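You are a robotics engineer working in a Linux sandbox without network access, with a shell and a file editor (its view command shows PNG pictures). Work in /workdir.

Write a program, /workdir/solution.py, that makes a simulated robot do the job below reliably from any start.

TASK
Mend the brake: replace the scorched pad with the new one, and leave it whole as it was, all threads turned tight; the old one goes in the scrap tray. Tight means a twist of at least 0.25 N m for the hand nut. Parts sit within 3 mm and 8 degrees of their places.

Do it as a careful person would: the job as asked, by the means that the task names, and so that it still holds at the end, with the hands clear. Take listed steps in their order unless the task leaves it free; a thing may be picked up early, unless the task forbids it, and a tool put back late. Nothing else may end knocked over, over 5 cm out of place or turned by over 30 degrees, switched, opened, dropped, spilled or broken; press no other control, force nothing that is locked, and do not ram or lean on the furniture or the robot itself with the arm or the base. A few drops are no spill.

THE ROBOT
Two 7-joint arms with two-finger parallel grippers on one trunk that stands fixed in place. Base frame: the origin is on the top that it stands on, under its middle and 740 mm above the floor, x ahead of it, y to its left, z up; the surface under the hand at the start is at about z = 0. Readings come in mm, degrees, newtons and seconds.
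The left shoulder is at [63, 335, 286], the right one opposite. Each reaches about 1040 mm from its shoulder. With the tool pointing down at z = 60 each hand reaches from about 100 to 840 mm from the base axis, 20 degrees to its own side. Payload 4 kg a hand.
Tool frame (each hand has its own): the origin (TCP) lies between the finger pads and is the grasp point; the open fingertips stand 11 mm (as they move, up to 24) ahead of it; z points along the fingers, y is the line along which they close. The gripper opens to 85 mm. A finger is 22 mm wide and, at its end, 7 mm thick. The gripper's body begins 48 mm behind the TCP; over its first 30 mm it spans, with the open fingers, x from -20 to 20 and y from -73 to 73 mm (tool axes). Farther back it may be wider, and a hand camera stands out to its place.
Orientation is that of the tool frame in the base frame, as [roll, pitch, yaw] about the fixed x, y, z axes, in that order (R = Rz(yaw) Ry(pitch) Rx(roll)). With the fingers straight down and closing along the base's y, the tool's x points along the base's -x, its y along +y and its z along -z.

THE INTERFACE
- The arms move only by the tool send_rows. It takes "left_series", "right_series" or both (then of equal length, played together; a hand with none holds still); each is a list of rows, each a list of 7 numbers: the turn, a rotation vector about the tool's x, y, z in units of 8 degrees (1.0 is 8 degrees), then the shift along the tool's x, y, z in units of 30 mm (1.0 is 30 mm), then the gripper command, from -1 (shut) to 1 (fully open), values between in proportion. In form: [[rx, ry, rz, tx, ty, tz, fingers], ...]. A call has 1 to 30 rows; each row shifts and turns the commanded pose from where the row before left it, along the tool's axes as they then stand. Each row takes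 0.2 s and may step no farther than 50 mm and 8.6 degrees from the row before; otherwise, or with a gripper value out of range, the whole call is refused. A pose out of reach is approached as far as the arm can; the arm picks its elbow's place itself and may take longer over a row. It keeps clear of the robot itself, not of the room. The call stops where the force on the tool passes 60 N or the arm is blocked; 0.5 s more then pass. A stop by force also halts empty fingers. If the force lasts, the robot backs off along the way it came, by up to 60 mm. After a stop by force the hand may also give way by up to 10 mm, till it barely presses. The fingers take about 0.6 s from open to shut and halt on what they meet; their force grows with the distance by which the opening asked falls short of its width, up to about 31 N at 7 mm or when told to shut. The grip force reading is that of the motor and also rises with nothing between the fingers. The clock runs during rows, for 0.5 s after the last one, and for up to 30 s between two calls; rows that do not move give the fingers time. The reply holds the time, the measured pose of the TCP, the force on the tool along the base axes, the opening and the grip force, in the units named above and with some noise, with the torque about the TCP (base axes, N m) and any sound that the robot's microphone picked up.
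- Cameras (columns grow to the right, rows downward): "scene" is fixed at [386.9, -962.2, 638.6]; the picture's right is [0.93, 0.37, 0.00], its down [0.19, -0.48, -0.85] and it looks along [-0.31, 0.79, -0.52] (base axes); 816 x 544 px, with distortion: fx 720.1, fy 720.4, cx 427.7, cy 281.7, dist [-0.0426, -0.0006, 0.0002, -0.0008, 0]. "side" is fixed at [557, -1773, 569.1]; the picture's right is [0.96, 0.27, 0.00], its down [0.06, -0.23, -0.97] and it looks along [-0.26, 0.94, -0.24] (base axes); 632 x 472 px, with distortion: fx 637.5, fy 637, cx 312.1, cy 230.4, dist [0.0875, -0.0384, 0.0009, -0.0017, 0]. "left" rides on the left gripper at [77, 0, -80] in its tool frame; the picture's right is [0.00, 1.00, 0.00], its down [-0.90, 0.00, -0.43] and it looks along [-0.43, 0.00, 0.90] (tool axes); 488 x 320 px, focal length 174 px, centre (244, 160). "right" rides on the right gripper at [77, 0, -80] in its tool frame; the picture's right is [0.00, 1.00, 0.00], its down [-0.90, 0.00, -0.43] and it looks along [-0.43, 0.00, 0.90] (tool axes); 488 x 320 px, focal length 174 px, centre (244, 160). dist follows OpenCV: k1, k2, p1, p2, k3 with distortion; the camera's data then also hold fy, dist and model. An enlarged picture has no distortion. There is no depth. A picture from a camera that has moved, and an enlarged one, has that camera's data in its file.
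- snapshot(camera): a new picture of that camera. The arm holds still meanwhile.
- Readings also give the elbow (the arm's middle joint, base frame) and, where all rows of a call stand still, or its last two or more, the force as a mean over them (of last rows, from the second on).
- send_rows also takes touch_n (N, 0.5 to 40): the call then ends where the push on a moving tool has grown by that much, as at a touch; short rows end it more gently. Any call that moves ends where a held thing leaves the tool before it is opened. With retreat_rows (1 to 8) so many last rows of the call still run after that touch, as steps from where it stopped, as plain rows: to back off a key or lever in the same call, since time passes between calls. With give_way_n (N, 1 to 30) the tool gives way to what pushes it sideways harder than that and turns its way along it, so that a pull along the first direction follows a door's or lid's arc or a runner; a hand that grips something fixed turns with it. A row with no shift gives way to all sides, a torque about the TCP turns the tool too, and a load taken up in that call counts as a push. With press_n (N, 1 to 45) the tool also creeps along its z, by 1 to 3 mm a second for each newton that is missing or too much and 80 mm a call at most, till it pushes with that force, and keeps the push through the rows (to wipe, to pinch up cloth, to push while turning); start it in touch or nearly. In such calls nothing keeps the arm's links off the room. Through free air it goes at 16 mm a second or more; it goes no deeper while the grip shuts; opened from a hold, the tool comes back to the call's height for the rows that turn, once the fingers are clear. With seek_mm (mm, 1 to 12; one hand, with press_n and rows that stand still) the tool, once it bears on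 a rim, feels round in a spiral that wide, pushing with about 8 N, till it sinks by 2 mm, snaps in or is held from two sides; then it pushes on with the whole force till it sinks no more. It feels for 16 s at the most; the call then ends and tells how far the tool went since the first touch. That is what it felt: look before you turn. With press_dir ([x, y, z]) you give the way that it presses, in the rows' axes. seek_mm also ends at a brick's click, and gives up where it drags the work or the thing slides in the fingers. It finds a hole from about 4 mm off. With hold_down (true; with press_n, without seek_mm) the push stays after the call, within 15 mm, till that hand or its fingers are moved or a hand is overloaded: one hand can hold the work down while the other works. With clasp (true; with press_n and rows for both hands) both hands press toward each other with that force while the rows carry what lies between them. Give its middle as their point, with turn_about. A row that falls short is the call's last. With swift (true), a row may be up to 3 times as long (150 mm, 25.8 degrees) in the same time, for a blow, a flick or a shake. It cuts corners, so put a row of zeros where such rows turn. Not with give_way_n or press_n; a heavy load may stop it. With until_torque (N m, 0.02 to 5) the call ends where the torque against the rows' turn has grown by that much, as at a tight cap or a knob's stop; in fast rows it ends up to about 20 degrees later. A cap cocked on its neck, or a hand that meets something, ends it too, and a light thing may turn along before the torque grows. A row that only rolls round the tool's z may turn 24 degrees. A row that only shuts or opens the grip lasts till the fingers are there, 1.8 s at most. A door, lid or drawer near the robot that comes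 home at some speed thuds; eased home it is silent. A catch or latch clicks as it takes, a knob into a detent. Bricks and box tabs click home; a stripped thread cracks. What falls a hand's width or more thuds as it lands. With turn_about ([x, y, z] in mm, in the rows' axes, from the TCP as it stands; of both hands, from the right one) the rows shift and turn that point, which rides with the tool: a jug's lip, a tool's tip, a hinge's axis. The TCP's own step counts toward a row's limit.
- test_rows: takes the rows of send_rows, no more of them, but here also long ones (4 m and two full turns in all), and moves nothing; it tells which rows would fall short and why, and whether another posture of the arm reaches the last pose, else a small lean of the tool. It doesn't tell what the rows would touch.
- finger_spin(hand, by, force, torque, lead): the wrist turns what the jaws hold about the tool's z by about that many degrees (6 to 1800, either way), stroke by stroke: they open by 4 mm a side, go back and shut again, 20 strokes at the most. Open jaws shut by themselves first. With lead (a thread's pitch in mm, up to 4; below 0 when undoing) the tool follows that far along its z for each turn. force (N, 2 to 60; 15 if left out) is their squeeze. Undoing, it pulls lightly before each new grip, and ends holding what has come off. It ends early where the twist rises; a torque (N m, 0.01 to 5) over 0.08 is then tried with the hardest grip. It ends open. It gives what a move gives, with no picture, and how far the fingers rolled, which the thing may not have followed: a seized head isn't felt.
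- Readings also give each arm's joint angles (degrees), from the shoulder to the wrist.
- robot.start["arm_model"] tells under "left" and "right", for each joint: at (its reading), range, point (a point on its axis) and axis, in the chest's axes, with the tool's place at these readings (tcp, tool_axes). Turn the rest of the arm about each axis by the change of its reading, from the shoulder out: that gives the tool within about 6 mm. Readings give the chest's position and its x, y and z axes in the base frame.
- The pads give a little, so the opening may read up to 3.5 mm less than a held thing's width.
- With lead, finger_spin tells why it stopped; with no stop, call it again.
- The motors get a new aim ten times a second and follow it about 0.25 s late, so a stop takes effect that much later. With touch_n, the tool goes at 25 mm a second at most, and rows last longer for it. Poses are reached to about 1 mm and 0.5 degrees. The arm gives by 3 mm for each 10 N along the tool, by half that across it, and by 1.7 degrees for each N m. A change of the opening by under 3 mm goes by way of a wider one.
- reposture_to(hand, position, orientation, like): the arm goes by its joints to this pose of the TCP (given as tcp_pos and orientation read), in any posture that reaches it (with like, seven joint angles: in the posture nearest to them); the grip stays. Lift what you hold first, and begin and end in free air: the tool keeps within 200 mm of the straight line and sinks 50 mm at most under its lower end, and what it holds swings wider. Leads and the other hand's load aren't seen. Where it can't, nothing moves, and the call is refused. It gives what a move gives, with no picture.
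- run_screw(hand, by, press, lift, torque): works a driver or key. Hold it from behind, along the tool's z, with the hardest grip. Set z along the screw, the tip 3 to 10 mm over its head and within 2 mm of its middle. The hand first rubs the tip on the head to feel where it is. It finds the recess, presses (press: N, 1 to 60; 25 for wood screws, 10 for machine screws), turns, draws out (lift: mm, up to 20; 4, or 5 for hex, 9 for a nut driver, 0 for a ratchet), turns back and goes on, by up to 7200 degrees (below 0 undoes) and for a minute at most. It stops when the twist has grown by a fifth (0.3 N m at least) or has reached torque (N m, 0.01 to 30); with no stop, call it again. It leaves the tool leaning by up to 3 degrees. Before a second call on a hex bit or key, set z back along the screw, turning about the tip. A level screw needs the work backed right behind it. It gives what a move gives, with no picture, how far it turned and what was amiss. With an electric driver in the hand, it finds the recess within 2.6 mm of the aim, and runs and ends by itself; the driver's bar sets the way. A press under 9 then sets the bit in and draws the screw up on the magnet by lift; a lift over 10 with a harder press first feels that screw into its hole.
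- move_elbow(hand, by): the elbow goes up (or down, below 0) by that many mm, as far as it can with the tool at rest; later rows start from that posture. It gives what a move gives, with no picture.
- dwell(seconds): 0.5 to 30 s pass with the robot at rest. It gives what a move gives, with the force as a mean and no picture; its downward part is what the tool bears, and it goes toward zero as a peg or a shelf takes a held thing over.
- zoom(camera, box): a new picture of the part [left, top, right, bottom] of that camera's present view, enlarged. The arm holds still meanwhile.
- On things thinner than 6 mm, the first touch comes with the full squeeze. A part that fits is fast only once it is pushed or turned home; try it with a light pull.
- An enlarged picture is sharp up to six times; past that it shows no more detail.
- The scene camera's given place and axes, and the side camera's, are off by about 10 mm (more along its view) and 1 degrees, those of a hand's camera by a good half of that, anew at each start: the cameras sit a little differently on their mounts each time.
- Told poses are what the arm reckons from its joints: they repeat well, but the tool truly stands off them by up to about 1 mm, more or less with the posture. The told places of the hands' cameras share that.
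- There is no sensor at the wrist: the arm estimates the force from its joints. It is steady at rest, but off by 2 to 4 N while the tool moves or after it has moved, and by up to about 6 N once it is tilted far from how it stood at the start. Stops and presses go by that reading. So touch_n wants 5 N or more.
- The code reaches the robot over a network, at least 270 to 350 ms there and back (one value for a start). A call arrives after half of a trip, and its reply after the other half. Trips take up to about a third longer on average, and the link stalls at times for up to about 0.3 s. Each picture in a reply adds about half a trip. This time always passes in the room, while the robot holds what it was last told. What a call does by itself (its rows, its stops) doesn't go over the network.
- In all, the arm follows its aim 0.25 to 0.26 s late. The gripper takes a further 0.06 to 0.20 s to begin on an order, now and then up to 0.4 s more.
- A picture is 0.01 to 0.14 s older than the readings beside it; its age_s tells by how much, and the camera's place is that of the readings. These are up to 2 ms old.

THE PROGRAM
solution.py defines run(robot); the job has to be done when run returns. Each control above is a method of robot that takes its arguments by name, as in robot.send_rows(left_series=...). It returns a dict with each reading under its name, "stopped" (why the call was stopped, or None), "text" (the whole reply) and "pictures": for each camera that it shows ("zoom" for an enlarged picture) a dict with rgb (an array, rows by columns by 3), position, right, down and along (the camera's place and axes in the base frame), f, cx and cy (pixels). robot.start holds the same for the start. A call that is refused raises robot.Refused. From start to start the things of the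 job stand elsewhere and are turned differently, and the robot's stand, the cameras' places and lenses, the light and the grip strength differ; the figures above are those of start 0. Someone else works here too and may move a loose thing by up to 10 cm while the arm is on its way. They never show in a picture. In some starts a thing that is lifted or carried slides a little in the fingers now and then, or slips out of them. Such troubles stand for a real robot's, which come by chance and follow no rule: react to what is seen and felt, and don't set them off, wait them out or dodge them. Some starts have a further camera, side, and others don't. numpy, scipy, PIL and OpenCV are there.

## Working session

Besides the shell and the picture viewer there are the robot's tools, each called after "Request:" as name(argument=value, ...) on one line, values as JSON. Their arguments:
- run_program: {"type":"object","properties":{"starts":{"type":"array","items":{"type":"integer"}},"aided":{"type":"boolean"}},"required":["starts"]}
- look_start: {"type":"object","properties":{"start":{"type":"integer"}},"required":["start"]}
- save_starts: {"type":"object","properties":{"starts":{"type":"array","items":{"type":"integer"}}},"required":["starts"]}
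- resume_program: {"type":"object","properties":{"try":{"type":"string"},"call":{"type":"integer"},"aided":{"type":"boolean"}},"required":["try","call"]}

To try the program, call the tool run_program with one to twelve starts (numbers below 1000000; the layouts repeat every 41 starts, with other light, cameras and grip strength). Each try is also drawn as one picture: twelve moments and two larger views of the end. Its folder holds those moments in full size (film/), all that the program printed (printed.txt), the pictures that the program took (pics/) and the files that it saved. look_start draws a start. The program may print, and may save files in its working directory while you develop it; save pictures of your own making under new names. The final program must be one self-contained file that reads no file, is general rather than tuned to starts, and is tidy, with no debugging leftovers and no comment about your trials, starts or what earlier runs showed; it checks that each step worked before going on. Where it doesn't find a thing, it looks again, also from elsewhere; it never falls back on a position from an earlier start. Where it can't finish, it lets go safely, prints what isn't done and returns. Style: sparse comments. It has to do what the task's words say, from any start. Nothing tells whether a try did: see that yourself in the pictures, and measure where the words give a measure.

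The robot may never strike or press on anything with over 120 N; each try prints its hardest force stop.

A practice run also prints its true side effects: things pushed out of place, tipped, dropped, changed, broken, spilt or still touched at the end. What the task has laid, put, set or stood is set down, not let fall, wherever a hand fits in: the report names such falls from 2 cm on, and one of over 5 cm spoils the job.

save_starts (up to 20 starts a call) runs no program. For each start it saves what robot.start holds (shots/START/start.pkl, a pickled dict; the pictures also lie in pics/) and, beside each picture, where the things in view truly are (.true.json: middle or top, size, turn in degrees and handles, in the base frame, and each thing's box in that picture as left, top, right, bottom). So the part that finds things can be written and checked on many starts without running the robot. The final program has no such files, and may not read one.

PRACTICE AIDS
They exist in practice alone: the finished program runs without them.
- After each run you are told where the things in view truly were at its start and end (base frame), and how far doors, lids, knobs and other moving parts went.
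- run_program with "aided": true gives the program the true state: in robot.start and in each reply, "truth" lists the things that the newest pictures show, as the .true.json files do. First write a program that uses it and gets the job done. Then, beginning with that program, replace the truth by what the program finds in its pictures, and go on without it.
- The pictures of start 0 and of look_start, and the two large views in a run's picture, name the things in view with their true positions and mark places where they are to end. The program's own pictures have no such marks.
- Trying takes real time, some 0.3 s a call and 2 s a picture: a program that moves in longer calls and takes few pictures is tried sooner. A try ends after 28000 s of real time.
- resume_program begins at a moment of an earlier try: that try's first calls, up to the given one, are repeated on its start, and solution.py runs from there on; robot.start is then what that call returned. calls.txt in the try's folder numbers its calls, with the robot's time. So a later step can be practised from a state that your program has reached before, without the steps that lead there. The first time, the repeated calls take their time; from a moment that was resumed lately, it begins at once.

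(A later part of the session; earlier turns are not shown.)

```bash
cd /workdir && cat src/d_arm.py
```

```text
# ---------------------------------------------------------------- the arms

HEADINGS = np.arange(-180.0, 180.0, 15.0)


@dataclass
class Hold:
    """A part in the fingers: its middle in the tool frame, and the lean that makes it upright."""
    part: Part
    offset: np.ndarray
    lean: float
    doubtful: bool

    def poses(self, middles, headings, leans):
        """Tool poses that rest the part where it would stand at these middles: for each, each heading and lean."""
        index, heading, lean = grid(np.arange(len(middles)), headings, leans).T
        tcp = np.asarray(middles)[index.astype(int)] - tool_axes(heading, lean) @ self.offset
        tcp[:, 2] += self.part.standoff(lean - self.lean) - self.part.half
        return np.c_[tcp, heading, lean]

    def balls(self):
        rings = np.vstack([circle(r - 7, bottom + 7, int(r / 2.5)) for r, bottom, _ in self.part.barrels])
        return np.c_[rings @ tool_axes(0.0, self.lean) + self.offset, np.full(len(rings), 8.0)]


def grasps(part, middles, headings, leans, tilted=False):
    """Tool poses for gripping a part across its width: for each middle, each heading and lean."""
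    index, heading, lean = grid(np.arange(len(middles)), headings, leans).T
    depth = max(part.depth, 6.0) if tilted else part.depth - np.minimum(0.12 * abs(lean), part.depth)
    back = (tip_ahead(part.width) - depth) * np.ones(len(lean))
    tcp = np.asarray(middles)[index.astype(int)] - back[:, None] * tool_axes(heading, lean)[..., 2]
    return np.c_[tcp, heading, lean]


def righting(part, lie, heading):
    """The change of lean that sets a part upright, and how far it lies askew to the fingers."""
    axis = lie.axes[:, 2]
    angle = np.degrees(np.arctan2(level(heading) @ axis, axis[2]))
    askew = np.degrees(np.arcsin(np.minimum(abs(level(heading + 90) @ axis), 1)))
    return (wrap(2 * angle - 60) / 2 + 30 if part.reversible else wrap(angle - 60) + 60), askew


class Chain:
    """An arm's seven joints, to foresee where its elbow goes."""

    def __init__(self, model, chest):
        self.zero, self.axes, self.tool_axes = (np.array(model[key]) for key in ("at", "axis", "tool_axes"))
        self.points = np.vstack([model["point"], model["tcp"]]) + chest

    def posture(self, angles):
        """The places of the joints and the TCP, the joints' axes and the tool's."""
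        frames = list(accumulate(rotation(self.axes * (angles - self.zero)[:, None]), np.matmul))
        links, axes = np.einsum("nij,knj->kni", frames, [np.diff(self.points, axis=0), self.axes])
        return np.cumsum(np.vstack([self.points[0], links]), 0), axes, frames[-1] @ self.tool_axes.T

    def follow(self, angles, poses):
        """Shoulder, elbow and wrist, now and at each pose. The arm turns its joints as little as it can."""
        points, axes, tool = self.posture(angles)
        passed = [points]
        for pose in poses:
            for _ in range(2):
                turn = Rotation.from_matrix(tool_axes(pose[3], pose[4]) @ tool.T).as_rotvec()
                rates = np.c_[np.cross(axes, points[-1] - points[:-1]) / 1000, axes]
                error = np.r_[(pose[:3] - points[-1]) / 1000, turn]
                angles = angles + np.degrees(rates @ np.linalg.solve(rates.T @ rates + 1e-4 * np.eye(6), error))
                points, axes, tool = self.posture(angles)
            passed.append(points)
        return np.swapaxes(passed, 0, 1)[[1, 3, 5]]


class Arm:
    def __init__(self, robot, readings, room, name):
        self.robot, self.readings, self.room, self.name = robot, readings, room, name
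        self.chain = Chain(robot.start["arm_model"][name], readings["chest position"])
        self.shoulder = at(self.chain.points[0], readings["chest position"][2])
        self.roll_sense = np.sign(self.chain.axes[6, 2])
        self.other = self.hold = None
        self.blocked_at, self.came_by = [], []
        self.opening = OPEN
        self.aim = self.tool()
        self.camera = HandCamera(robot.start["pictures"][name], self.aim[1])
        room.shoulders.append(self.shoulder)

    def read(self, what):
        return np.array(self.readings[f"{self.name}_{what}"], float)

    @property
    def width(self):
        return float(self.read("gripper_width"))

    def tool(self):
        return Rotation.from_euler("xyz", self.read("orientation"), degrees=True).as_matrix(), self.read("tcp_pos")

    def pose(self, tool=None):
        axes, tcp = tool or self.tool()
        return np.r_[tcp, bearing(axes[:, 1]) + 90, np.degrees(np.arcsin(axes[2, 0]))]

    def held_middle(self):
        axes, tcp = self.tool()
        return tcp + axes @ self.hold.offset

    def picture(self, target=None, radius=0.0):
        """The whole view, or an enlarged one of what lies within `radius` of the target."""
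        if target is None:
            return self.robot.snapshot(camera=self.name)["pictures"][self.name]
        axes, tcp = self.tool()
        return self.robot.zoom(camera=self.name, box=self.camera.box((target - tcp) @ axes, radius))["pictures"]["zoom"]

    def look(self, target=None, radius=75.0):
        view = self.camera.view(self.picture(target, radius), self.width)
        for shoulder in self.room.shoulders:
            if target is not None and norm(at(target - shoulder)) < 85:
                view.hide(ARM_BASE + at(shoulder))
        if self.hold:
            upright = self.tool()[0] @ tool_axes(0.0, self.hold.lean).T
            view.hide(body_of(self.hold.part).points @ upright.T + self.held_middle())
        return view

    def calibrate(self):
        axes, tcp = self.tool()
        self.camera.calibrate(self.picture(tcp - 8 * axes[:, 2], 46), self.width)

    # ---- moving

    def row(self, turn=(0, 0, 0), shift=(0, 0, 0)):
        return [float(v) for v in (*np.divide(turn, 8), *np.divide(shift, 30), 2 * self.opening / OPEN - 1)]

    def rows_through(self, poses):
        rows, (axes, tcp) = [], self.aim
        for pose in poses:
            ahead = tool_axes(pose[3], pose[4])
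            rows.append(self.row(Rotation.from_matrix(axes.T @ ahead).as_rotvec(degrees=True), (pose[:3] - tcp) @ axes))
            axes, tcp = ahead, pose[:3]
        return rows

    def rows_to(self, goal, step=40.0):
        start = self.pose(self.aim)
        change = np.r_[goal[:3] - start[:3], wrap(goal[3:] - start[3:])]
        count = int(max(norm(change[:3]) / step, norm(change[3:]) / 7.5)) + 1
        return self.rows_through(start + change * np.arange(1, count + 1)[:, None] / count)

    def rows_round(self, angle, rise):
        """Rows that turn the upright tool counter-clockwise and raise it; faster ones would swing the elbow."""
        count = int(abs(angle) / 13) + 1
        return [self.row((0, 0, -angle / count), (0, 0, -rise / count))] * count

    def play(self, rows, **options):
        self.readings.update(self.robot.send_rows(**{f"{self.name}_series": rows}, **options))

    def send(self, rows, **options):
        """Plays the rows; gives "touch" or "short" if they did not all run, else None."""
        for first in range(0, len(rows), 30):
            axes, tcp = start = self.aim
            self.play(rows[first:first + 30], **options)
            for row in np.array(rows[first:first + 30]):
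                axes, tcp = axes @ rotation(8 * row[:3]), tcp + axes @ (30 * row[3:6])
            self.aim = axes, tcp
            stopped, short = self.readings["stopped"], "out of reach" in self.readings["text"]
            if stopped and "row's line" in stopped:
                way = (tcp - start[1]) / max(norm(tcp - start[1]), 1e-6)
                self.aim = axes, start[1] + way * ((self.tool()[1] - start[1]) @ way)
            elif stopped or short:
                self.aim = self.tool()
            if self.hold and self.width < 6:
                self.lose_hold()
            if stopped and not options:
                raise Blocked(f"the {self.name} arm was stopped: {stopped}")
            if stopped or short:
                return "touch" if stopped else "short"
        return None

    def mend_drift(self):
        self.aim = self.aim[0], self.aim[1] + 0.3 * (self.tool()[1] - self.aim[1])

    def lose_hold(self):
        part = self.hold.part
        self.release(part.opening)
        self.aim = self.tool()
        raise Trouble(f"the {part.name} slipped out of the fingers")

    def line(self, goal, step=15.0):
        if self.send(self.rows_to(goal, step)):
            raise Trouble(f"the {self.name} hand fell short")

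    def rise(self, by):
        self.line(raised(self.pose(self.aim), by))

    def feel_down(self, height, force=8.0, way=UP):
        """Lowers the tool to this height or till it touches; gives how far above it the tool ended."""
        pose = self.pose(self.aim)
        if self.send(self.rows_to(raised(pose, (height - pose[2]) * way / way[2]), 4.0), touch_n=force) == "short":
            raise Trouble(f"the {self.name} hand fell short")
        return self.pose()[2] - height

    def seek(self, width):
        self.send([self.row()] * 3, press_n=8, seek_mm=width, press_dir=[float(v) for v in -self.tool()[0][2]])
        self.aim = self.tool()

    def set_fingers(self, opening):
        self.opening = opening
        self.send([self.row()])

    def take_hold(self, part, lie):
        axes, tcp = self.tool()
        heading, lean = self.pose(self.aim)[3:]
        offset = (lie.middle - tcp) @ axes * [1, 0, 1]
        self.hold = Hold(part, offset, lean + righting(part, lie, heading)[0], doubtful=lie.tilt > 0)
        del self.room.parts[part]

    def release(self, opening):
        """Opens the fingers. The part counts as lost till it is seen again."""
        self.room.lose(self.hold.part, self.held_middle())
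        self.hold, self.opening = None, opening
        self.play([self.row()])

    def raise_elbow(self):
        axes, tcp = self.tool()
        if norm(self.read("elbow") - highest_elbow(self.shoulder, tcp - WRIST * axes[:, 2])) > 70:
            self.readings.update(self.robot.move_elbow(hand=self.name, by=300))

    # ---- planning

    def to_arm(self, points):
        axes, tcp = self.tool()
        elbow, wrist = self.read("elbow"), tcp - WRIST * axes[:, 2]
        return np.min([to_rod(points, self.shoulder, elbow, 50), to_rod(points, elbow, wrist, 50),
                       to_rod(points, wrist, tcp, 60),
                       to_rod(points, tcp - 70 * axes[:, 2], tcp - 150 * axes[:, 2], 100)], 0)

    def balls(self, opening):
        return np.vstack([hand_balls(opening), self.hold.balls()]) if self.hold else hand_balls(opening)

    def clearance(self, poses, balls, skip=(), floor=0.0):
        """The least room to spare, in reach and round the arm, at each pose."""
        axes, tcp = tool_axes(poses[:, 3], poses[:, 4]), poses[:, :3]
        hand, radii = tcp[:, None] + balls[:, :3] @ axes.transpose(0, 2, 1), balls[:, 3]
        wrist = tcp - WRIST * axes[..., 2]
        elbow = highest_elbow(self.shoulder, wrist)
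        points = np.concatenate([hand, along_links(self.shoulder, elbow, wrist)], 1)
        gaps = [self.room.gap(points, skip, floor), self.room.before_wall(points), to_mast(points) - 4,
                to_shoulder(points, self.other.shoulder) + 1]
        if "arm" not in skip:
            gaps.append(self.other.to_arm(points) - 2)
        around = np.min(gaps, 0) - np.r_[radii, np.full(points.shape[1] - len(radii), 50.0)]
        own = np.minimum(to_shoulder(hand, self.shoulder), to_rod(hand, self.shoulder, elbow[:, None], 50)) - radii
        over_bench = (hand[..., 2] - radii)[:, radii > 10].min(1) - 8
        by_base = [to_shoulder(tcp - back * axes[..., 2], self.other.shoulder) - radius
                   for back, radius in ((115, 62), (230, 57))]
        sway = self.room.before_wall(elbow) - min(120, self.room.before_wall(self.shoulder) - 35)
        ahead, forearm = wrist - self.shoulder, wrist - elbow
        bend = 114 - angle_between(forearm, axes[..., 2])
        # where the tool can come in line with the forearm, the wrist may flip over
        flip = 2 + angle_between(ahead, axes[..., 2]) - angle_between(ahead, forearm)
        twist = 168 - abs(wrap(poses[:, 3] - bearing(ahead)))
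        return np.min([around.min(1), own.min(1) - 2, np.where(over_bench < 0, over_bench, np.inf), *by_base, sway,
                       norm(ahead) - 248, 728 - norm(ahead), 2 * bend, 2 * flip, twist], 0)

    def spare(self, goals, rise, opening, skip=()):
        """The empty hand's clearance on the way down to each goal; what lies under the fingertips is no matter."""
        balls, heights = hand_balls(opening), np.linspace(0, rise, 1 + int(np.max(rise) / 30 + 0.9))
        floor = (goals[:, 2:3] + tool_axes(goals[:, 3], goals[:, 4])[:, 2] @ balls[:, :3].T - balls[:, 3]).min(1)
        return np.min([self.clearance(raised(goals, by), balls, skip, floor[:, None] + 1) for by in heights], 0)

    def polar(self, pose):
        """[radius, azimuth, z, twist, lean] about the arm's base."""
        out = pose[:2] - self.shoulder[:2]
        return np.array([norm(out), bearing(out), pose[2], wrap(pose[3] - bearing(out)), pose[4]])

    def trail(self, knots, step):
        """Poses through polar knots, at most `step` mm and a fifth as many degrees apart."""
        points = []
        for a, b in zip(knots, knots[1:]):
            d = b - a
            length = norm([d[0], np.radians(d[1]) * max(a[0], b[0]), d[2]])
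            count = int(np.ceil(max(length, 5 * np.hypot(d[1] + d[3], d[4])) / step - 1e-3))
            points += [a + d * (i + 1) / count for i in range(count)]
        radius, azimuth, z, twist, lean = np.array(points or knots[-1:]).T
        return np.c_[self.shoulder[:2] + radius[:, None] * level(azimuth)[:, :2], z, azimuth + twist, lean]

    def routes(self, goal, barred):
        """Clear routes that shun the barred poses: up, round and down, drawn in if need be, or by a third place."""
        a, b = self.polar(self.pose(self.aim)), self.polar(goal)
        roll = self.roll_sense * self.read("joint angles")[6]
        a[3] = roll + wrap(a[3] - roll)
        lowest = max(a[2], b[2])

        def mixed(place, z, turn):
            return np.r_[place[:2], z, turn[3:]]

        def plain_shapes():
            heights = [lowest] + [z for z in (80, 110, 150, 190, 240, 300, 370) if z > lowest + 10]
            for z, inward in sorted(grid(heights, [0, 50, 110, 190]), key=sum):
                up, over = mixed(a, z, a), mixed(b, z, b)
                start, end = (np.r_[min(a[0], b[0]) - inward if inward else p[0], p[1:]] for p in (up, over))
                for between in ([], [mixed(start, z, b)], [mixed(end, z, a)]):
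                    yield [up, start, *between, end, over]

        def odd_shapes():
            chance = np.random.default_rng(0)
            for spread in np.linspace(0.3, 1.3, 150):
                via = (a + b) / 2 + spread * chance.normal(size=5) * [90, 12, 0, 60, 5]
                za, via[2], zb = chance.uniform([a[2], lowest, b[2]], lowest + 160 * spread)
                yield [mixed(a, za, a), mixed(via, via[2], a if chance.random() < 0.5 else via), via, mixed(b, zb, b)]

        def clear(knots, least, gain):
            """A hand that begins with too little room has to gain this much of it with each mm."""
            for step in (60, 14):
                spare = self.clearance(self.trail(knots, step), balls)
                if (spare + 2 < np.minimum(ends[0] + gain * step * np.arange(len(spare)), least)).any():
                    return False
            return True

        balls = self.balls(max(self.width, self.opening))
        ends = self.clearance(np.array([self.pose(self.aim), goal]), balls)
        for shapes, wanted in ((plain_shapes, 18.0), (plain_shapes, 6.0), (odd_shapes, 6.0)):
            least = np.clip(ends.min(), 1.0, wanted)
            for shape in shapes():
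                route = self.trail([a, *shape, b], 39)
                if near_any(route[1:-1], barred):
                    continue
                if clear([*shape, b], least, 0.2) and clear([a, shape[0]], least, 0.0):
                    yield route

    def swung_out(self, poses):
        """Those of the poses at which the elbow would have swung into something."""
        links = along_links(*self.chain.follow(self.read("joint angles"), poses))
        gaps = np.minimum(self.room.gap(links), self.room.before_wall(links)).min(1) - 50
        return list(poses[gaps[1:] < min(gaps[0] - 3, 0)])

    def shortfalls(self, poses):
        """Those of the poses that the arm says it would not reach in passing through them."""
        poses = poses[::-len(poses) // 30][::-1]
        text = self.robot.test_rows(**{f"{self.name}_series": self.rows_through(poses)})["text"]
        rows = text.partition("would fall short")[2].partition("(")[0]
        return [poses[int(row) - 1] for row in re.findall(r"\d+", rows)]

    def detour(self, spots):
        """The cost of places for the wrist that the mast cuts off from this arm."""
        return 400.0 * (np.sign(self.shoulder[1]) * bearing(spots[:, :2] - self.shoulder[:2]) < -106)

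    def ranked(self, goals, cost, rise, opening, skip):
        """The goals that are clear, the best first."""
        twist = wrap(goals[:, 3] - bearing(goals[:, :2] - self.shoulder[:2]))
        cost = cost + 0.08 * abs(twist - self.polar(self.pose())[3]) + 0.04 * abs(twist)
        cost += self.detour(goals[:, :3] - WRIST * tool_axes(goals[:, 3], goals[:, 4])[..., 2])
        order, found = np.argsort(cost), []
        for some in np.array_split(order, len(order) // 600 + 1):
            spare = self.spare(goals[some], rise, opening, skip)
            found += [(cost[i] + 2.5 * max(22 - s, 0), i) for i, s in zip(some, spare) if s > 0]
            if len(found) > 150:
                break
        return goals[[i for _, i in sorted(found)]]

    def follow(self, route):
        """Tells whether the arm got through. Where it is blocked, it goes back a little and shuns that place."""
        passed = self.came_by = np.vstack([self.pose(self.aim), route])
        try:
            return not self.send(self.rows_through(route))
        except Blocked:
            off = passed - self.pose()
            here = (norm(off[:, :3]) + 5 * norm(wrap(off[:, 3:]))).argmin()
            self.blocked_at.append(passed[here])
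            for pose in passed[:here][::-1][:3]:
                self.line(pose)
            raise

    def way_back(self):
        """The last route in reverse, as far as it is still clear; nothing if the hand has left its end."""
        if not near_any(self.pose()[None], self.came_by[-1:]):
            return []
        route = self.came_by[::-1]
        clear = self.clearance(route, self.balls(max(self.width, self.opening))) > -2
        return route[:np.argmin([*clear, False])]

    def travel(self, goals, rise, in_stages=True):
        """Goes to `rise` above the first goal that a route leads to and gives that goal; None if there is none."""
        self.raise_elbow()
        failed, barred, stages = list(self.blocked_at), list(self.blocked_at), []
        for goal in goals:
            if len(failed) > 14 or near_any(goal[None], failed):
                continue
            for route in islice(self.routes(raised(goal, rise), barred), 7):
                poses = np.vstack([route, goal])
                short = self.swung_out(poses) or self.shortfalls(poses)
                if not short and self.follow(route):
                    self.mend_drift()
                    return goal
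                if not short:
                    stages = []
                    break
                stages.append(route[:max(norm(route - short[0]).argmin() - 1, 0)])
                if norm(short[-1] - goal) < 1e-6:
                    break
                barred += short
            failed.append(goal)
        # go part of the way and raise the elbow again, or back out of a corner
        stage = next((stage for stage in (*stages, self.way_back()) if len(stage) > 3), None)
        if in_stages and stage is not None and self.follow(stage):
            self.came_by = []
            return self.travel(goals, rise, False)
        return None

    def approach(self, goals, cost=0.0, rise=0.0, opening=None, skip=()):
        """Goes to `rise` above the best goal that can be reached and gives that goal; None if there is none."""
        opening = self.hold.part.opening if self.hold else opening or self.opening
        goals = self.ranked(goals, cost, rise, opening, skip)
        if not len(goals):
            return None
        self.opening = SHUT if self.hold else opening
        goal = self.travel(goals, rise)
        if not self.hold and abs(self.width - opening) > 4:
            self.set_fingers(opening)
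        return goal

    def go(self, *args, **options):
        goal = self.approach(*args, **options)
        if goal is None:
            raise NoWay(f"the {self.name} arm finds no way there")
        return goal

    def stand_aside(self, places):
        """Moves hand and elbow away from where the other arm is to work."""
        here = self.polar(self.pose())
        radius, azimuth, twist = grid([320, 400, 480], span(160, 10), [np.clip(here[3], -140, 140)]).T
        tcp = at(self.shoulder, 305) + radius[:, None] * level(azimuth)
        elbow = highest_elbow(self.shoulder, tcp + WRIST * UP)
        off = [norm(p[:, None, :2] - np.array(places)[:, :2]).min(1) for p in (elbow, tcp)]
        cost = 0.25 * abs(azimuth - here[1]) - np.minimum(off[0], 350) - 0.5 * np.minimum(off[1], 450)
        self.go(np.c_[tcp, azimuth + twist, 0 * twist], cost)
        self.raise_elbow()


def near_any(poses, others):
    return any(((norm(poses[:, :3] - other[:3]) < 30) & (norm(wrap(poses[:, 3:] - other[3:]) * [1, 4]) < 20)).any()
               for other in others)
```

```bash
cd /workdir && dev/L 043_start352 96 232 200; cat dev/kin2.txt | tail -30; ps aux | grep kin.py | head
```

```text
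[96 242] send l 3 [61.2, -102.3, 62.4] [179.9 -0.1 -44.8] F [2.8, -2.3, 1.4] w 54.50 
[97 242] shifted thrust collar [ 61.3 -101.6 5. ] 20 -> [ 60.8 -101.8 5. ] tilt 0/0 met 0.66 1.00 true ([61.0, -102.0, 5.0], 0, -152.0)
[97 242] STEP take_off brake spring
[99 246] send l 7 [142.1, -211.7, 145.2] [-180. 0.2 -44.8] F [2.2, -0.6, 2.1] w 50.50 
[100 249] send l 14 {'touch_n': 8.0} [142.0, -212.0, 89.0] [-180. 0. -44.8] F [-0.5, -0.1, 1.5] w 50.50 
[100 249] felt 89.64 -0.64 None None
[101 251] send l 1 [141.8, -212.0, 89.3] [-180. 0. -44.8] F [-0.4, 0.6, 2.4] w 33.10 
[101 251] HOLD left brake spring [-0.1 0. 16.3] -0.00 33.10
[102 254] send l 12 {'touch_n': 22} [142.0, -212.0, 146.1] [-180. -0.1 -44.8] F [1.7, 0.1, 1.8] w 33.10 
[104 260] send l 15 [192.2, -351.9, 64.2] [180. -0.1 -74.7] F [-0.1, 0.2, -0.3] w 33.10 
[105 263] send l 13 {'touch_n': 7} [192.1, -352.5, 28.8] [180. -0.1 -74.7] F [-0.4, 0.9, 2.3] w 33.10 ["stopped in row 12 (left hand): touch
[105 263] felt 12.30 16.50 brake spring [ 192.1 -352.4 12.5]
[106 265] send l 1 [192.1, -352.5, 28.7] [180. -0.1 -74.8] F [-0.3, 0.6, 3.1] w 50.50 
[107 266] send l 3 [191.1, -352.4, 64.2] [180. -0.1 -74.8] F [1.7, -1.2, 2.6] w 50.50 
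[108 266] shifted brake spring [ 192.1 -352.4 10. ] 20 -> [ 191.8 -351.3 10. ] tilt 0/0 met 0.65 1.00 true ([192.0, -352.0, 10.0], 0, -75.0)
[108 266] STEP take_off pressure plate
[109 266] test: left hand would fall short: row 4, 5, 6, 7, 8, 9, 10, 11, 12, 13, 14, 15, 16 (row 4: the arm would meet the other arm; short by 11.0 mm and 0.0 degrees; another posture o
[110 266] test: left hand would fall short: row 4, 5, 6, 7, 8, 9, 10, 11, 12, 13, 14, 15, 16, 17, 18, 19, 20 (row 4: the arm would meet the other arm; short by 11.0 mm and 0.0 degrees; a
[111 266] test: left hand would fall short: row 4, 5, 6, 7, 8, 9, 10, 11, 12, 13, 14, 15, 16, 17, 18, 19, 20, 21, 22, 23, 24 (row 4: the arm would meet the other arm; short by 11.0 mm an
[112 266] test: left hand would fall short: row 4, 5, 6, 7, 8, 9, 10, 11, 12, 13, 14, 15, 16, 17, 18, 19, 20, 21, 22, 23, 24, 25, 26, 27, 28 (row 4: the arm would meet the other arm; sho
[113 266] test: left hand would fall short: row 4, 5, 6, 7, 8, 9, 10, 11, 12, 13, 14, 15, 16, 17, 18, 19, 20, 21, 22, 23, 24, 25, 26, 27, 28 (row 4: the arm would meet the other arm; sho
[114 266] test: left hand would fall short: row 2, 3, 4, 5, 6, 7, 8, 9, 10, 11, 12, 13, 14, 15, 16 (row 2: the arm would meet the other arm; short by 11.0 mm and 0.0 degrees; another pos
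[115 266] test: left hand would fall short: row 4, 5, 6, 7, 8, 9, 10, 11, 12, 13 (row 4: the arm would meet the other arm; short by 11.0 mm and 0.0 degrees; another posture of the arm re
[116 266] test: left hand would fall short: row 2, 3, 4, 5, 6, 7, 8, 9, 10, 11, 12, 13, 14, 15, 16 (row 2: the arm would meet the other arm; short by 11.0 mm and 0.0 degrees; another pos
[117 266] test: left hand would fall short: row 4, 5, 6, 7, 8, 9, 10, 11, 12, 13, 14, 15, 16, 17, 18, 19, 20, 21, 22, 23, 24 (row 4: the arm would meet the other arm; short by 11.0 mm an
[118 274] send l 16 [187.3, -328.9, 145.5] [-179.9 -0.2 -74.7] F [-0.1, -0.8, 2.4] w 53.60 ['left hand out of reach, approached as far as the arm can: row 5 (row 5: the arm would meet the other arm; s
[120 276] send r 2 [-103.4, -781.1, 304.8] [-180. -0.1 110.1] F [0.2, 0.4, 0.3] w 85.30 
[121 276] test: left hand would fall short: row 2, 3, 4, 5, 6, 7, 8, 9, 10, 11, 12, 13 (row 2: the arm would meet the other arm; short by 35.0 mm and 0.0 degrees; another posture of the 
[122 276] test: left hand would fall short: row 2, 3, 4, 5, 6, 7, 8, 9, 10, 11, 12, 13, 14, 15, 16, 17 (row 2: the arm would meet the other arm; short by 35.0 mm and 0.0 degrees; another
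[123 276] test: left hand would fall short: row 2, 3, 4, 5, 6, 7, 8, 9, 10, 11, 12, 13, 14, 15, 16, 17, 18, 19, 20, 21 (row 2: the arm would meet the other arm; short by 35.0 mm and 0.0 
[124 276] test: left hand would fall short: row 2, 3, 4, 5, 6, 7, 8, 9, 10, 11, 12, 13, 14, 15, 16, 17, 18, 19, 20, 21, 22, 23, 24, 25 (row 2: the arm would meet the other arm; short by 
[125 276] test: left hand would fall short: row 2, 3, 4, 5, 6, 7, 8, 9, 10, 11, 12, 13, 14, 15, 16, 17, 18, 19, 20, 21, 22, 23, 24, 25 (row 2: the arm would meet the other arm; short by 
[126 276] test: left hand would fall short: row 2, 3, 4, 5, 6, 7, 8, 9, 10, 11, 12, 13, 14, 15, 16, 17, 18, 19, 20, 21, 22, 23, 24, 25, 26, 27, 28, 29 (row 2: the arm would meet the othe
[127 276] test: left hand would fall short: row 2, 3, 4, 5, 6, 7, 8, 9, 10 (row 2: the arm would meet the other arm; short by 35.0 mm and 0.0 degrees; another posture of the arm reaches 
[128 276] test: left hand would fall short: row 2, 3, 4, 5, 6, 7, 8, 9, 10, 11, 12, 13, 14, 15, 16, 17, 18, 19, 20, 21, 22, 23, 24, 25, 26, 27, 28, 29 (row 2: the arm would meet the othe
[129 276] test: left hand would fall short: row 2, 3, 4, 5, 6, 7, 8, 9, 10, 11, 12, 13, 14, 15, 16, 17, 18, 19, 20, 21 (row 2: the arm would meet the other arm; short by 35.0 mm and 0.0 
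[129 276] PRINT Setback: the pressure plate is out of reach.
[130 276] test: left hand would fall short: row 1 (row 1: the arm would meet the other arm; short by 17.0 mm and 0.0 degrees; another posture of the arm reaches the last pose)
[131 276] test: left hand would fall short: row 1 (row 1: the arm would meet the other arm; short by 15.0 mm and 0.0 degrees; another posture of the arm reaches the last pose)
[132 276] test: left hand would fall short: row 1 (row 1: the arm would meet the other arm; short by 32.0 mm and 0.0 degrees; another posture of the arm reaches the last pose)
[133 276] test: left hand would fall short: row 1 (row 1: the arm would meet the other arm; short by 32.0 mm and 0.0 degrees; another posture of the arm reaches the last pose)
[134 276] test: left hand would fall short: row 1 (row 1: the arm would meet the other arm; short by 15.0 mm and 0.0 degrees; another posture of the arm reaches the last pose)
[135 276] test: left hand would fall short: row 1 (row 1: the arm would meet the other arm; short by 32.0 mm and 0.0 degrees; another posture of the arm reaches the last pose)
[136 276] test: left hand would fall short: row 1 (row 1: the arm would meet the other arm; short by 23.0 mm and 0.0 degrees; another posture of the arm reaches the last pose)
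[137 276] test: left hand would fall short: row 1 (row 1: the arm would meet the other arm; short by 32.0 mm and 0.0 degrees; another posture of the arm reaches the last pose)
[138 276] test: left hand would fall short: row 1 (row 1: the arm would meet the other arm; short by 32.0 mm and 0.0 degrees; another posture of the arm reaches the last pose)
[139 276] test: left hand would fall short: row 1 (row 1: the arm would meet the other arm; short by 28.0 mm and 0.0 degrees; another posture of the arm reaches the last pose)
[140 276] test: left hand would fall short: row 1 (row 1: the arm would meet the other arm; short by 32.0 mm and 0.0 degrees; another posture of the arm reaches the last pose)
[141 276] test: left hand would fall short: row 1 (row 1: the arm would meet the other arm; short by 32.0 mm and 0.0 degrees; another posture of the arm reaches the last pose)
[142 276] test: left hand would fall short: row 1 (row 1: the arm would meet the other arm; short by 23.0 mm and 0.0 degrees; another posture of the arm reaches the last pose)
[143 276] test: left hand would fall short: row 1 (row 1: the arm would meet the other arm; short by 32.0 mm and 0.0 degrees; another posture of the arm reaches the last pose)
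[144 276] test: left hand would fall short: row 1, 2, 3, 4, 5, 6, 7, 8, 9, 10, 11, 12, 13, 14, 15, 16, 17, 18, 19, 20, 21, 22, 23, 24 (row 1: the arm would meet the other arm; short by 3
[145 276] test: left hand would fall short: row 1 (row 1: the arm would meet the other arm; short by 32.0 mm and 0.0 degrees; another posture of the arm reaches the last pose)
[146 276] test: left hand would fall short: row 1, 2, 3, 4, 5, 6, 7, 8, 9, 10, 11, 12, 13, 14, 15, 16, 17, 18, 19, 20, 21, 22, 23, 24 (row 1: the arm would meet the other arm; short by 3
[147 276] test: left hand would fall short: row 1 (row 1: the arm would meet the other arm; short by 32.0 mm and 0.0 degrees; another posture of the arm reaches the last pose)
[148 276] test: left hand would fall short: row 1, 2, 3, 4, 5, 6, 7, 8, 9, 10, 11 (row 1: the arm would meet the other arm; short by 24.0 mm and 0.0 degrees; another posture of the arm r
[149 276] test: left hand would fall short: row 1 (row 1: the arm would meet the other arm; short by 25.0 mm and 0.0 degrees; another posture of the arm reaches the last pose)
[150 276] test: left hand would fall short: row 1, 2 (row 1: the arm would meet the other arm; short by 31.0 mm and 0.0 degrees; another posture of the arm reaches the last pose)
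[151 276] test: left hand would fall short: row 1 (row 1: the arm would meet the other arm; short by 8.0 mm and 0.0 degrees; another posture of the arm reaches the last pose)
[152 276] test: left hand would fall short: row 1 (row 1: the arm would meet the other arm; short by 22.0 mm and 0.0 degrees; another posture of the arm reaches the last pose)
[152 276] SWUNG 7 of 30 [ 344.1 -121. 331.1 -110.3 2.6]
[153 276] test: left hand would fall short: row 1 (row 1: the arm would meet the other arm; short by 26.0 mm and 0.0 degrees; another posture of the arm reaches the last pose)
[154 276] test: left hand would fall short: row 1 (row 1: the arm would meet the other arm; short by 17.0 mm and 0.0 degrees; another posture of the arm reaches the last pose)
[155 276] test: left hand would fall short: row 1 (row 1: the arm would meet the other arm; short by 25.0 mm and 0.0 degrees; another posture of the arm reaches the last pose)
[156 276] test: left hand would fall short: row 1 (row 1: the arm would meet the other arm; short by 8.0 mm and 0.0 degrees; another posture of the arm reaches the last pose)
[157 276] test: left hand would fall short: row 1 (row 1: the arm would meet the other arm; short by 17.0 mm and 0.0 degrees; another posture of the arm reaches the last pose)
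[158 276] test: left hand would fall short: row 1 (row 1: the arm would meet the other arm; short by 24.0 mm and 0.0 degrees; another posture of the arm reaches the last pose)
[159 276] test: left hand would fall short: row 1 (row 1: the arm would meet the other arm; short by 9.0 mm and 0.0 degrees; another posture of the arm reaches the last pose)
[161 308] send l 30 [186.9, -329.4, 148.5] [180. -0.1 -74.8] F [1.3, -1.7, 1.5] w 53.60 ['left hand out of reach, approached as far as the arm can: row 1 (row 1: the arm would meet the other arm; shor
[162 308] test: left hand would fall short: row 1 (row 1: the arm would meet the other arm; short by 25.0 mm and 0.0 degrees; another posture of the arm reaches the last pose)
[162 308] SWUNG 2 of 29 [368.4 -37.6 305. -45.6 0. ]
[163 308] test: left hand would fall short: row 1 (row 1: the arm would meet the other arm; short by 27.0 mm and 0.0 degrees; another posture of the arm reaches the last pose)
[164 308] test: left hand would fall short: row 1 (row 1: the arm would meet the other arm; short by 11.0 mm and 0.0 degrees; another posture of the arm reaches the last pose)
[165 308] test: left hand would fall short: row 1 (row 1: the arm would meet the other arm; short by 25.0 mm and 0.0 degrees; another posture of the arm reaches the last pose)
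[166 308] test: left hand would fall short: row 1 (row 1: the arm would meet the other arm; short by 32.0 mm and 0.0 degrees; another posture of the arm reaches the last pose)
[167 308] test: left hand would fall short: row 1 (row 1: the arm would meet the other arm; short by 21.0 mm and 0.0 degrees; another posture of the arm reaches the last pose)
[168 308] test: left hand would fall short: row 1 (row 1: the arm would meet the other arm; short by 25.0 mm and 0.0 degrees; another posture of the arm reaches the last pose)
[169 308] test: left hand would fall short: row 1 (row 1: the arm would meet the other arm; short by 23.0 mm and 0.0 degrees; another posture of the arm reaches the last pose)
[170 308] test: left hand would fall short: row 1, 2, 3, 4, 5, 6, 7, 8, 9, 10, 11, 12, 13, 14, 15, 16, 17 (row 1: the arm would meet the other arm; short by 27.0 mm and 0.0 degrees; anot
[171 308] test: left hand would fall short: row 1 (row 1: the arm would meet the other arm; short by 18.0 mm and 0.0 degrees; another posture of the arm reaches the last pose)
[172 308] test: left hand would fall short: row 1 (row 1: the arm would meet the other arm; short by 35.0 mm and 0.0 degrees; another posture of the arm reaches the last pose)
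[173 308] test: left hand would fall short: row 1 (row 1: the arm would meet the other arm; short by 5.0 mm and 0.0 degrees; another posture of the arm reaches the last pose)
[174 315] send l 26 [186.9, -329.2, 148.2] [180. -0.1 -74.7] F [1.5, -2.8, 1.3] w 53.60 ['left hand out of reach, approached as far as the arm can: row 1 (row 1: the arm would meet the other arm; shor
[174 315] PRINT Setback: the left arm finds no way there.
[175 315] test: left hand would fall short: row 1 (row 1: the arm would meet the other arm; short by 20.0 mm and 0.0 degrees; another posture of the arm reaches the last pose)
[176 315] test: left hand would fall short: row 1 (row 1: the arm would meet the other arm; short by 17.0 mm and 0.0 degrees; another posture of the arm reaches the last pose)
[177 315] test: left hand would fall short: row 1 (row 1: the arm would meet the other arm; short by 35.0 mm and 0.0 degrees; another posture of the arm reaches the last pose)
[178 315] test: left hand would fall short: row 1 (row 1: the arm would meet the other arm; short by 35.0 mm and 0.0 degrees; another posture of the arm reaches the last pose)
[179 315] test: left hand would fall short: row 1 (row 1: the arm would meet the other arm; short by 17.0 mm and 0.0 degrees; another posture of the arm reaches the last pose)
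[180 315] test: left hand would fall short: row 1 (row 1: the arm would meet the other arm; short by 35.0 mm and 0.0 degrees; another posture of the arm reaches the last pose)
[181 315] test: left hand would fall short: row 1 (row 1: the arm would meet the other arm; short by 25.0 mm and 0.0 degrees; another posture of the arm reaches the last pose)
[182 315] test: left hand would fall short: row 1 (row 1: the arm would meet the other arm; short by 35.0 mm and 0.0 degrees; another posture of the arm reaches the last pose)
[183 315] test: left hand would fall short: row 1 (row 1: the arm would meet the other arm; short by 35.0 mm and 0.0 degrees; another posture of the arm reaches the last pose)
[184 315] test: left hand would fall short: row 1 (row 1: the arm would meet the other arm; short by 31.0 mm and 0.0 degrees; another posture of the arm reaches the last pose)
[185 315] test: left hand would fall short: row 1 (row 1: the arm would meet the other arm; short by 35.0 mm and 0.0 degrees; another posture of the arm reaches the last pose)
[186 315] test: left hand would fall short: row 1 (row 1: the arm would meet the other arm; short by 17.0 mm and 0.0 degrees; another posture of the arm reaches the last pose)
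[187 315] test: left hand would fall short: row 1 (row 1: the arm would meet the other arm; short by 35.0 mm and 0.0 degrees; another posture of the arm reaches the last pose)
[188 315] test: left hand would fall short: row 1 (row 1: the arm would meet the other arm; short by 25.0 mm and 0.0 degrees; another posture of the arm reaches the last pose)
[189 315] test: left hand would fall short: row 1 (row 1: the arm would meet the other arm; short by 35.0 mm and 0.0 degrees; another posture of the arm reaches the last pose)
[190 315] test: left hand would fall short: row 1 (row 1: the arm would meet the other arm; short by 17.0 mm and 0.0 degrees; another posture of the arm reaches the last pose)
[191 315] test: left hand would fall short: row 1 (row 1: the arm would meet the other arm; short by 35.0 mm and 0.0 degrees; another posture of the arm reaches the last pose)
[192 315] test: left hand would fall short: row 1, 2, 3, 4, 5, 6, 7, 8, 9, 10, 11, 12, 13, 14, 15, 16, 17, 18, 19, 20, 21, 22, 23, 24 (row 1: the arm would meet the other arm; short by 3
[193 315] test: left hand would fall short: row 1, 2, 3, 4, 5, 6, 7, 8, 9, 10, 11, 12, 13, 14, 15, 16, 17, 18, 19, 20, 21, 22, 23, 24 (row 1: the arm would meet the other arm; short by 3
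[194 315] test: left hand would fall short: row 1 (row 1: the arm would meet the other arm; short by 35.0 mm and 0.0 degrees; another posture of the arm reaches the last pose)
[195 315] test: left hand would fall short: row 1, 2, 3, 4, 5, 6, 7, 8, 9, 10, 11 (row 1: the arm would meet the other arm; short by 26.0 mm and 0.0 degrees; another posture of the arm r
[196 315] test: left hand would fall short: row 1 (row 1: the arm would meet the other arm; short by 27.0 mm and 0.0 degrees; another posture of the arm reaches the last pose)
[197 315] test: left hand would fall short: row 1, 2 (row 1: the arm would meet the other arm; short by 34.0 mm and 0.0 degrees; another posture of the arm reaches the last pose)
[198 315] test: left hand would fall short: row 1 (row 1: the arm would meet the other arm; short by 11.0 mm and 0.0 degrees; another posture of the arm reaches the last pose)
[199 315] test: left hand would fall short: row 1 (row 1: the arm would meet the other arm; short by 25.0 mm and 0.0 degrees; another posture of the arm reaches the last pose)
[199 315] SWUNG 7 of 30 [ 344. -121.2 331.1 -110.3 2.5]
[200 315] test: left hand would fall short: row 1 (row 1: the arm would meet the other arm; short by 28.0 mm and 0.0 degrees; another posture of the arm reaches the last pose)
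[201 315] test: left hand would fall short: row 1 (row 1: the arm would meet the other arm; short by 21.0 mm and 0.0 degrees; another posture of the arm reaches the last pose)
[202 315] test: left hand would fall short: row 1 (row 1: the arm would meet the other arm; short by 27.0 mm and 0.0 degrees; another posture of the arm reaches the last pose)
[203 315] test: left hand would fall short: row 1 (row 1: the arm would meet the other arm; short by 11.0 mm and 0.0 degrees; another posture of the arm reaches the last pose)
[204 315] test: left hand would fall short: row 1 (row 1: the arm would meet the other arm; short by 21.0 mm and 0.0 degrees; another posture of the arm reaches the last pose)
[205 315] test: left hand would fall short: row 1 (row 1: the arm would meet the other arm; short by 25.0 mm and 0.0 degrees; another posture of the arm reaches the last pose)
[206 315] test: left hand would fall short: row 1 (row 1: the arm would meet the other arm; short by 12.0 mm and 0.0 degrees; another posture of the arm reaches the last pose)
[208 342] send l 30 [186.9, -329.2, 148.2] [180. -0.1 -74.7] F [1.1, -1.2, 1.8] w 53.60 ['left hand out of reach, approached as far as the arm can: row 1 (row 1: the arm would meet the other arm; shor
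[209 342] test: left hand would fall short: row 1 (row 1: the arm would meet the other arm; short by 27.0 mm and 0.0 degrees; another posture of the arm reaches the last pose)
[210 342] test: left hand would fall short: row 1 (row 1: the arm would meet the other arm; short by 25.0 mm and 0.0 degrees; another posture of the arm reaches the last pose)
[210 342] SWUNG 2 of 29 [368.4 -37.6 305. -45.6 0. ]
[211 342] test: left hand would fall short: row 1 (row 1: the arm would meet the other arm; short by 27.0 mm and 0.0 degrees; another posture of the arm reaches the last pose)
[212 342] test: left hand would fall short: row 1 (row 1: the arm would meet the other arm; short by 11.0 mm and 0.0 degrees; another posture of the arm reaches the last pose)
[213 342] test: left hand would fall short: row 1 (row 1: the arm would meet the other arm; short by 32.0 mm and 0.0 degrees; another posture of the arm reaches the last pose)
[214 342] test: left hand would fall short: row 1, 2, 3, 4, 5 (row 1: the arm would meet the other arm; short by 28.0 mm and 0.0 degrees; another posture of the arm reaches the last pose
[216 353] send l 19 [293.3, -83.4, 364.7] [-179.9 -1.5 -62.6] F [0.3, 0.0, 0.7] w 53.60 EL 195 -96 300 ['the left upper arm leant on something, up to 30 N', 'stops so far: 1', 'stopped in row 13 (left
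[217 354] send l 2 [294.2, -101.2, 344.9] [-179.8 -0.7 -62.3] F [-0.4, -1.4, 2.4] w 53.60 EL 201 -79 295 ['the left upper arm leant on something, up to 13 N', 'stops so far: 1']
[218 356] send l 3 [289.5, -126.3, 323.8] [-179.8 -0.7 -63.6] F [0.2, -1.9, 1.3] w 53.60 EL 190 -63 288 ['stops so far: 1']
[219 358] send l 3 [281.5, -152.5, 301.1] [-179.8 -0.5 -65. ] F [0.5, -0.9, 1.7] w 53.60 EL 176 -44 280 ['stops so far: 1']
[219 358] PRINT Setback: the left arm was stopped: stopped in row 13 (left hand): the arm was blocked; 
[220 362] move l 0 {'by': 300} [281.5, -152.3, 301.6] [-179.8 -0.6 -65. ] F [-0.4, -0.8, 1.1] w 53.60 ['left hand out of reach, approached as far as the arm can: row 1', 'stops so far: 1']
[222 364] send l 3 [223.0, -130.8, 299.3] [-179.9 0.1 -59.7] F [-0.1, -1.2, 0.6] w 53.60 ['stops so far: 1']
[223 364] vote 1 []
[225 367] send l 8 [62.8, -132.0, 190.0] [179.9 0.4 -89.8] F [1.9, 1.6, 0.9] w 53.60 ['stops so far: 1']
[228 372] send l 16 [61.8, -92.1, 190.2] [-179.7 0. 30.4] F [0.3, -0.8, 1.6] w 53.60 ['stops so far: 1']
[229 372] tumbled pressure plate 9911 -> 9 [ 141.2 -212.5 53.4] tilt 0/0 [ 141.2 -212.5 53.4] tilt 0/0 met 0.64 1.00 0.69 0.98 0.64 1.00 0.70 0.99 true ([141.0, -212.0, 53.0], 0, -45.0)
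[231 381] send l 6 [143.2, -211.6, 148.0] [-179.6 0. 30.2] F [-0.5, -1.1, 1.3] w 53.60 ['stops so far: 1']
[232 386] send l 20 {'touch_n': 8.0} [142.4, -211.2, 72.5] [-179.7 0. 30.2] F [-1.9, -1.3, 1.3] w 53.60 ['stops so far: 1']
[232 386] felt 72.31 0.19 None None
((90, -200, 50), 530) put in the new pad ['the right arm finds no way there.'] {'brake': array([ 50., 200.,  90.]), 'tray': array([-10., 500.,  90.]), 'pad': array([-99., 315.,  10.]), 'k': np.int64(5)}
((90, 200, 50), 628) centre on the nut ['the left arm finds no way there.'] {'brake': array([  50., -200.,   90.]), 'tray': array([156.,  50., 188.]), 'pad': array([  29., -535.,   10.]), 'k': np.int64(5)}
278 of 280
agent    14025  0.0  0.0   4320  2628 ?        S    00:26   0:00 grep kin.py
```

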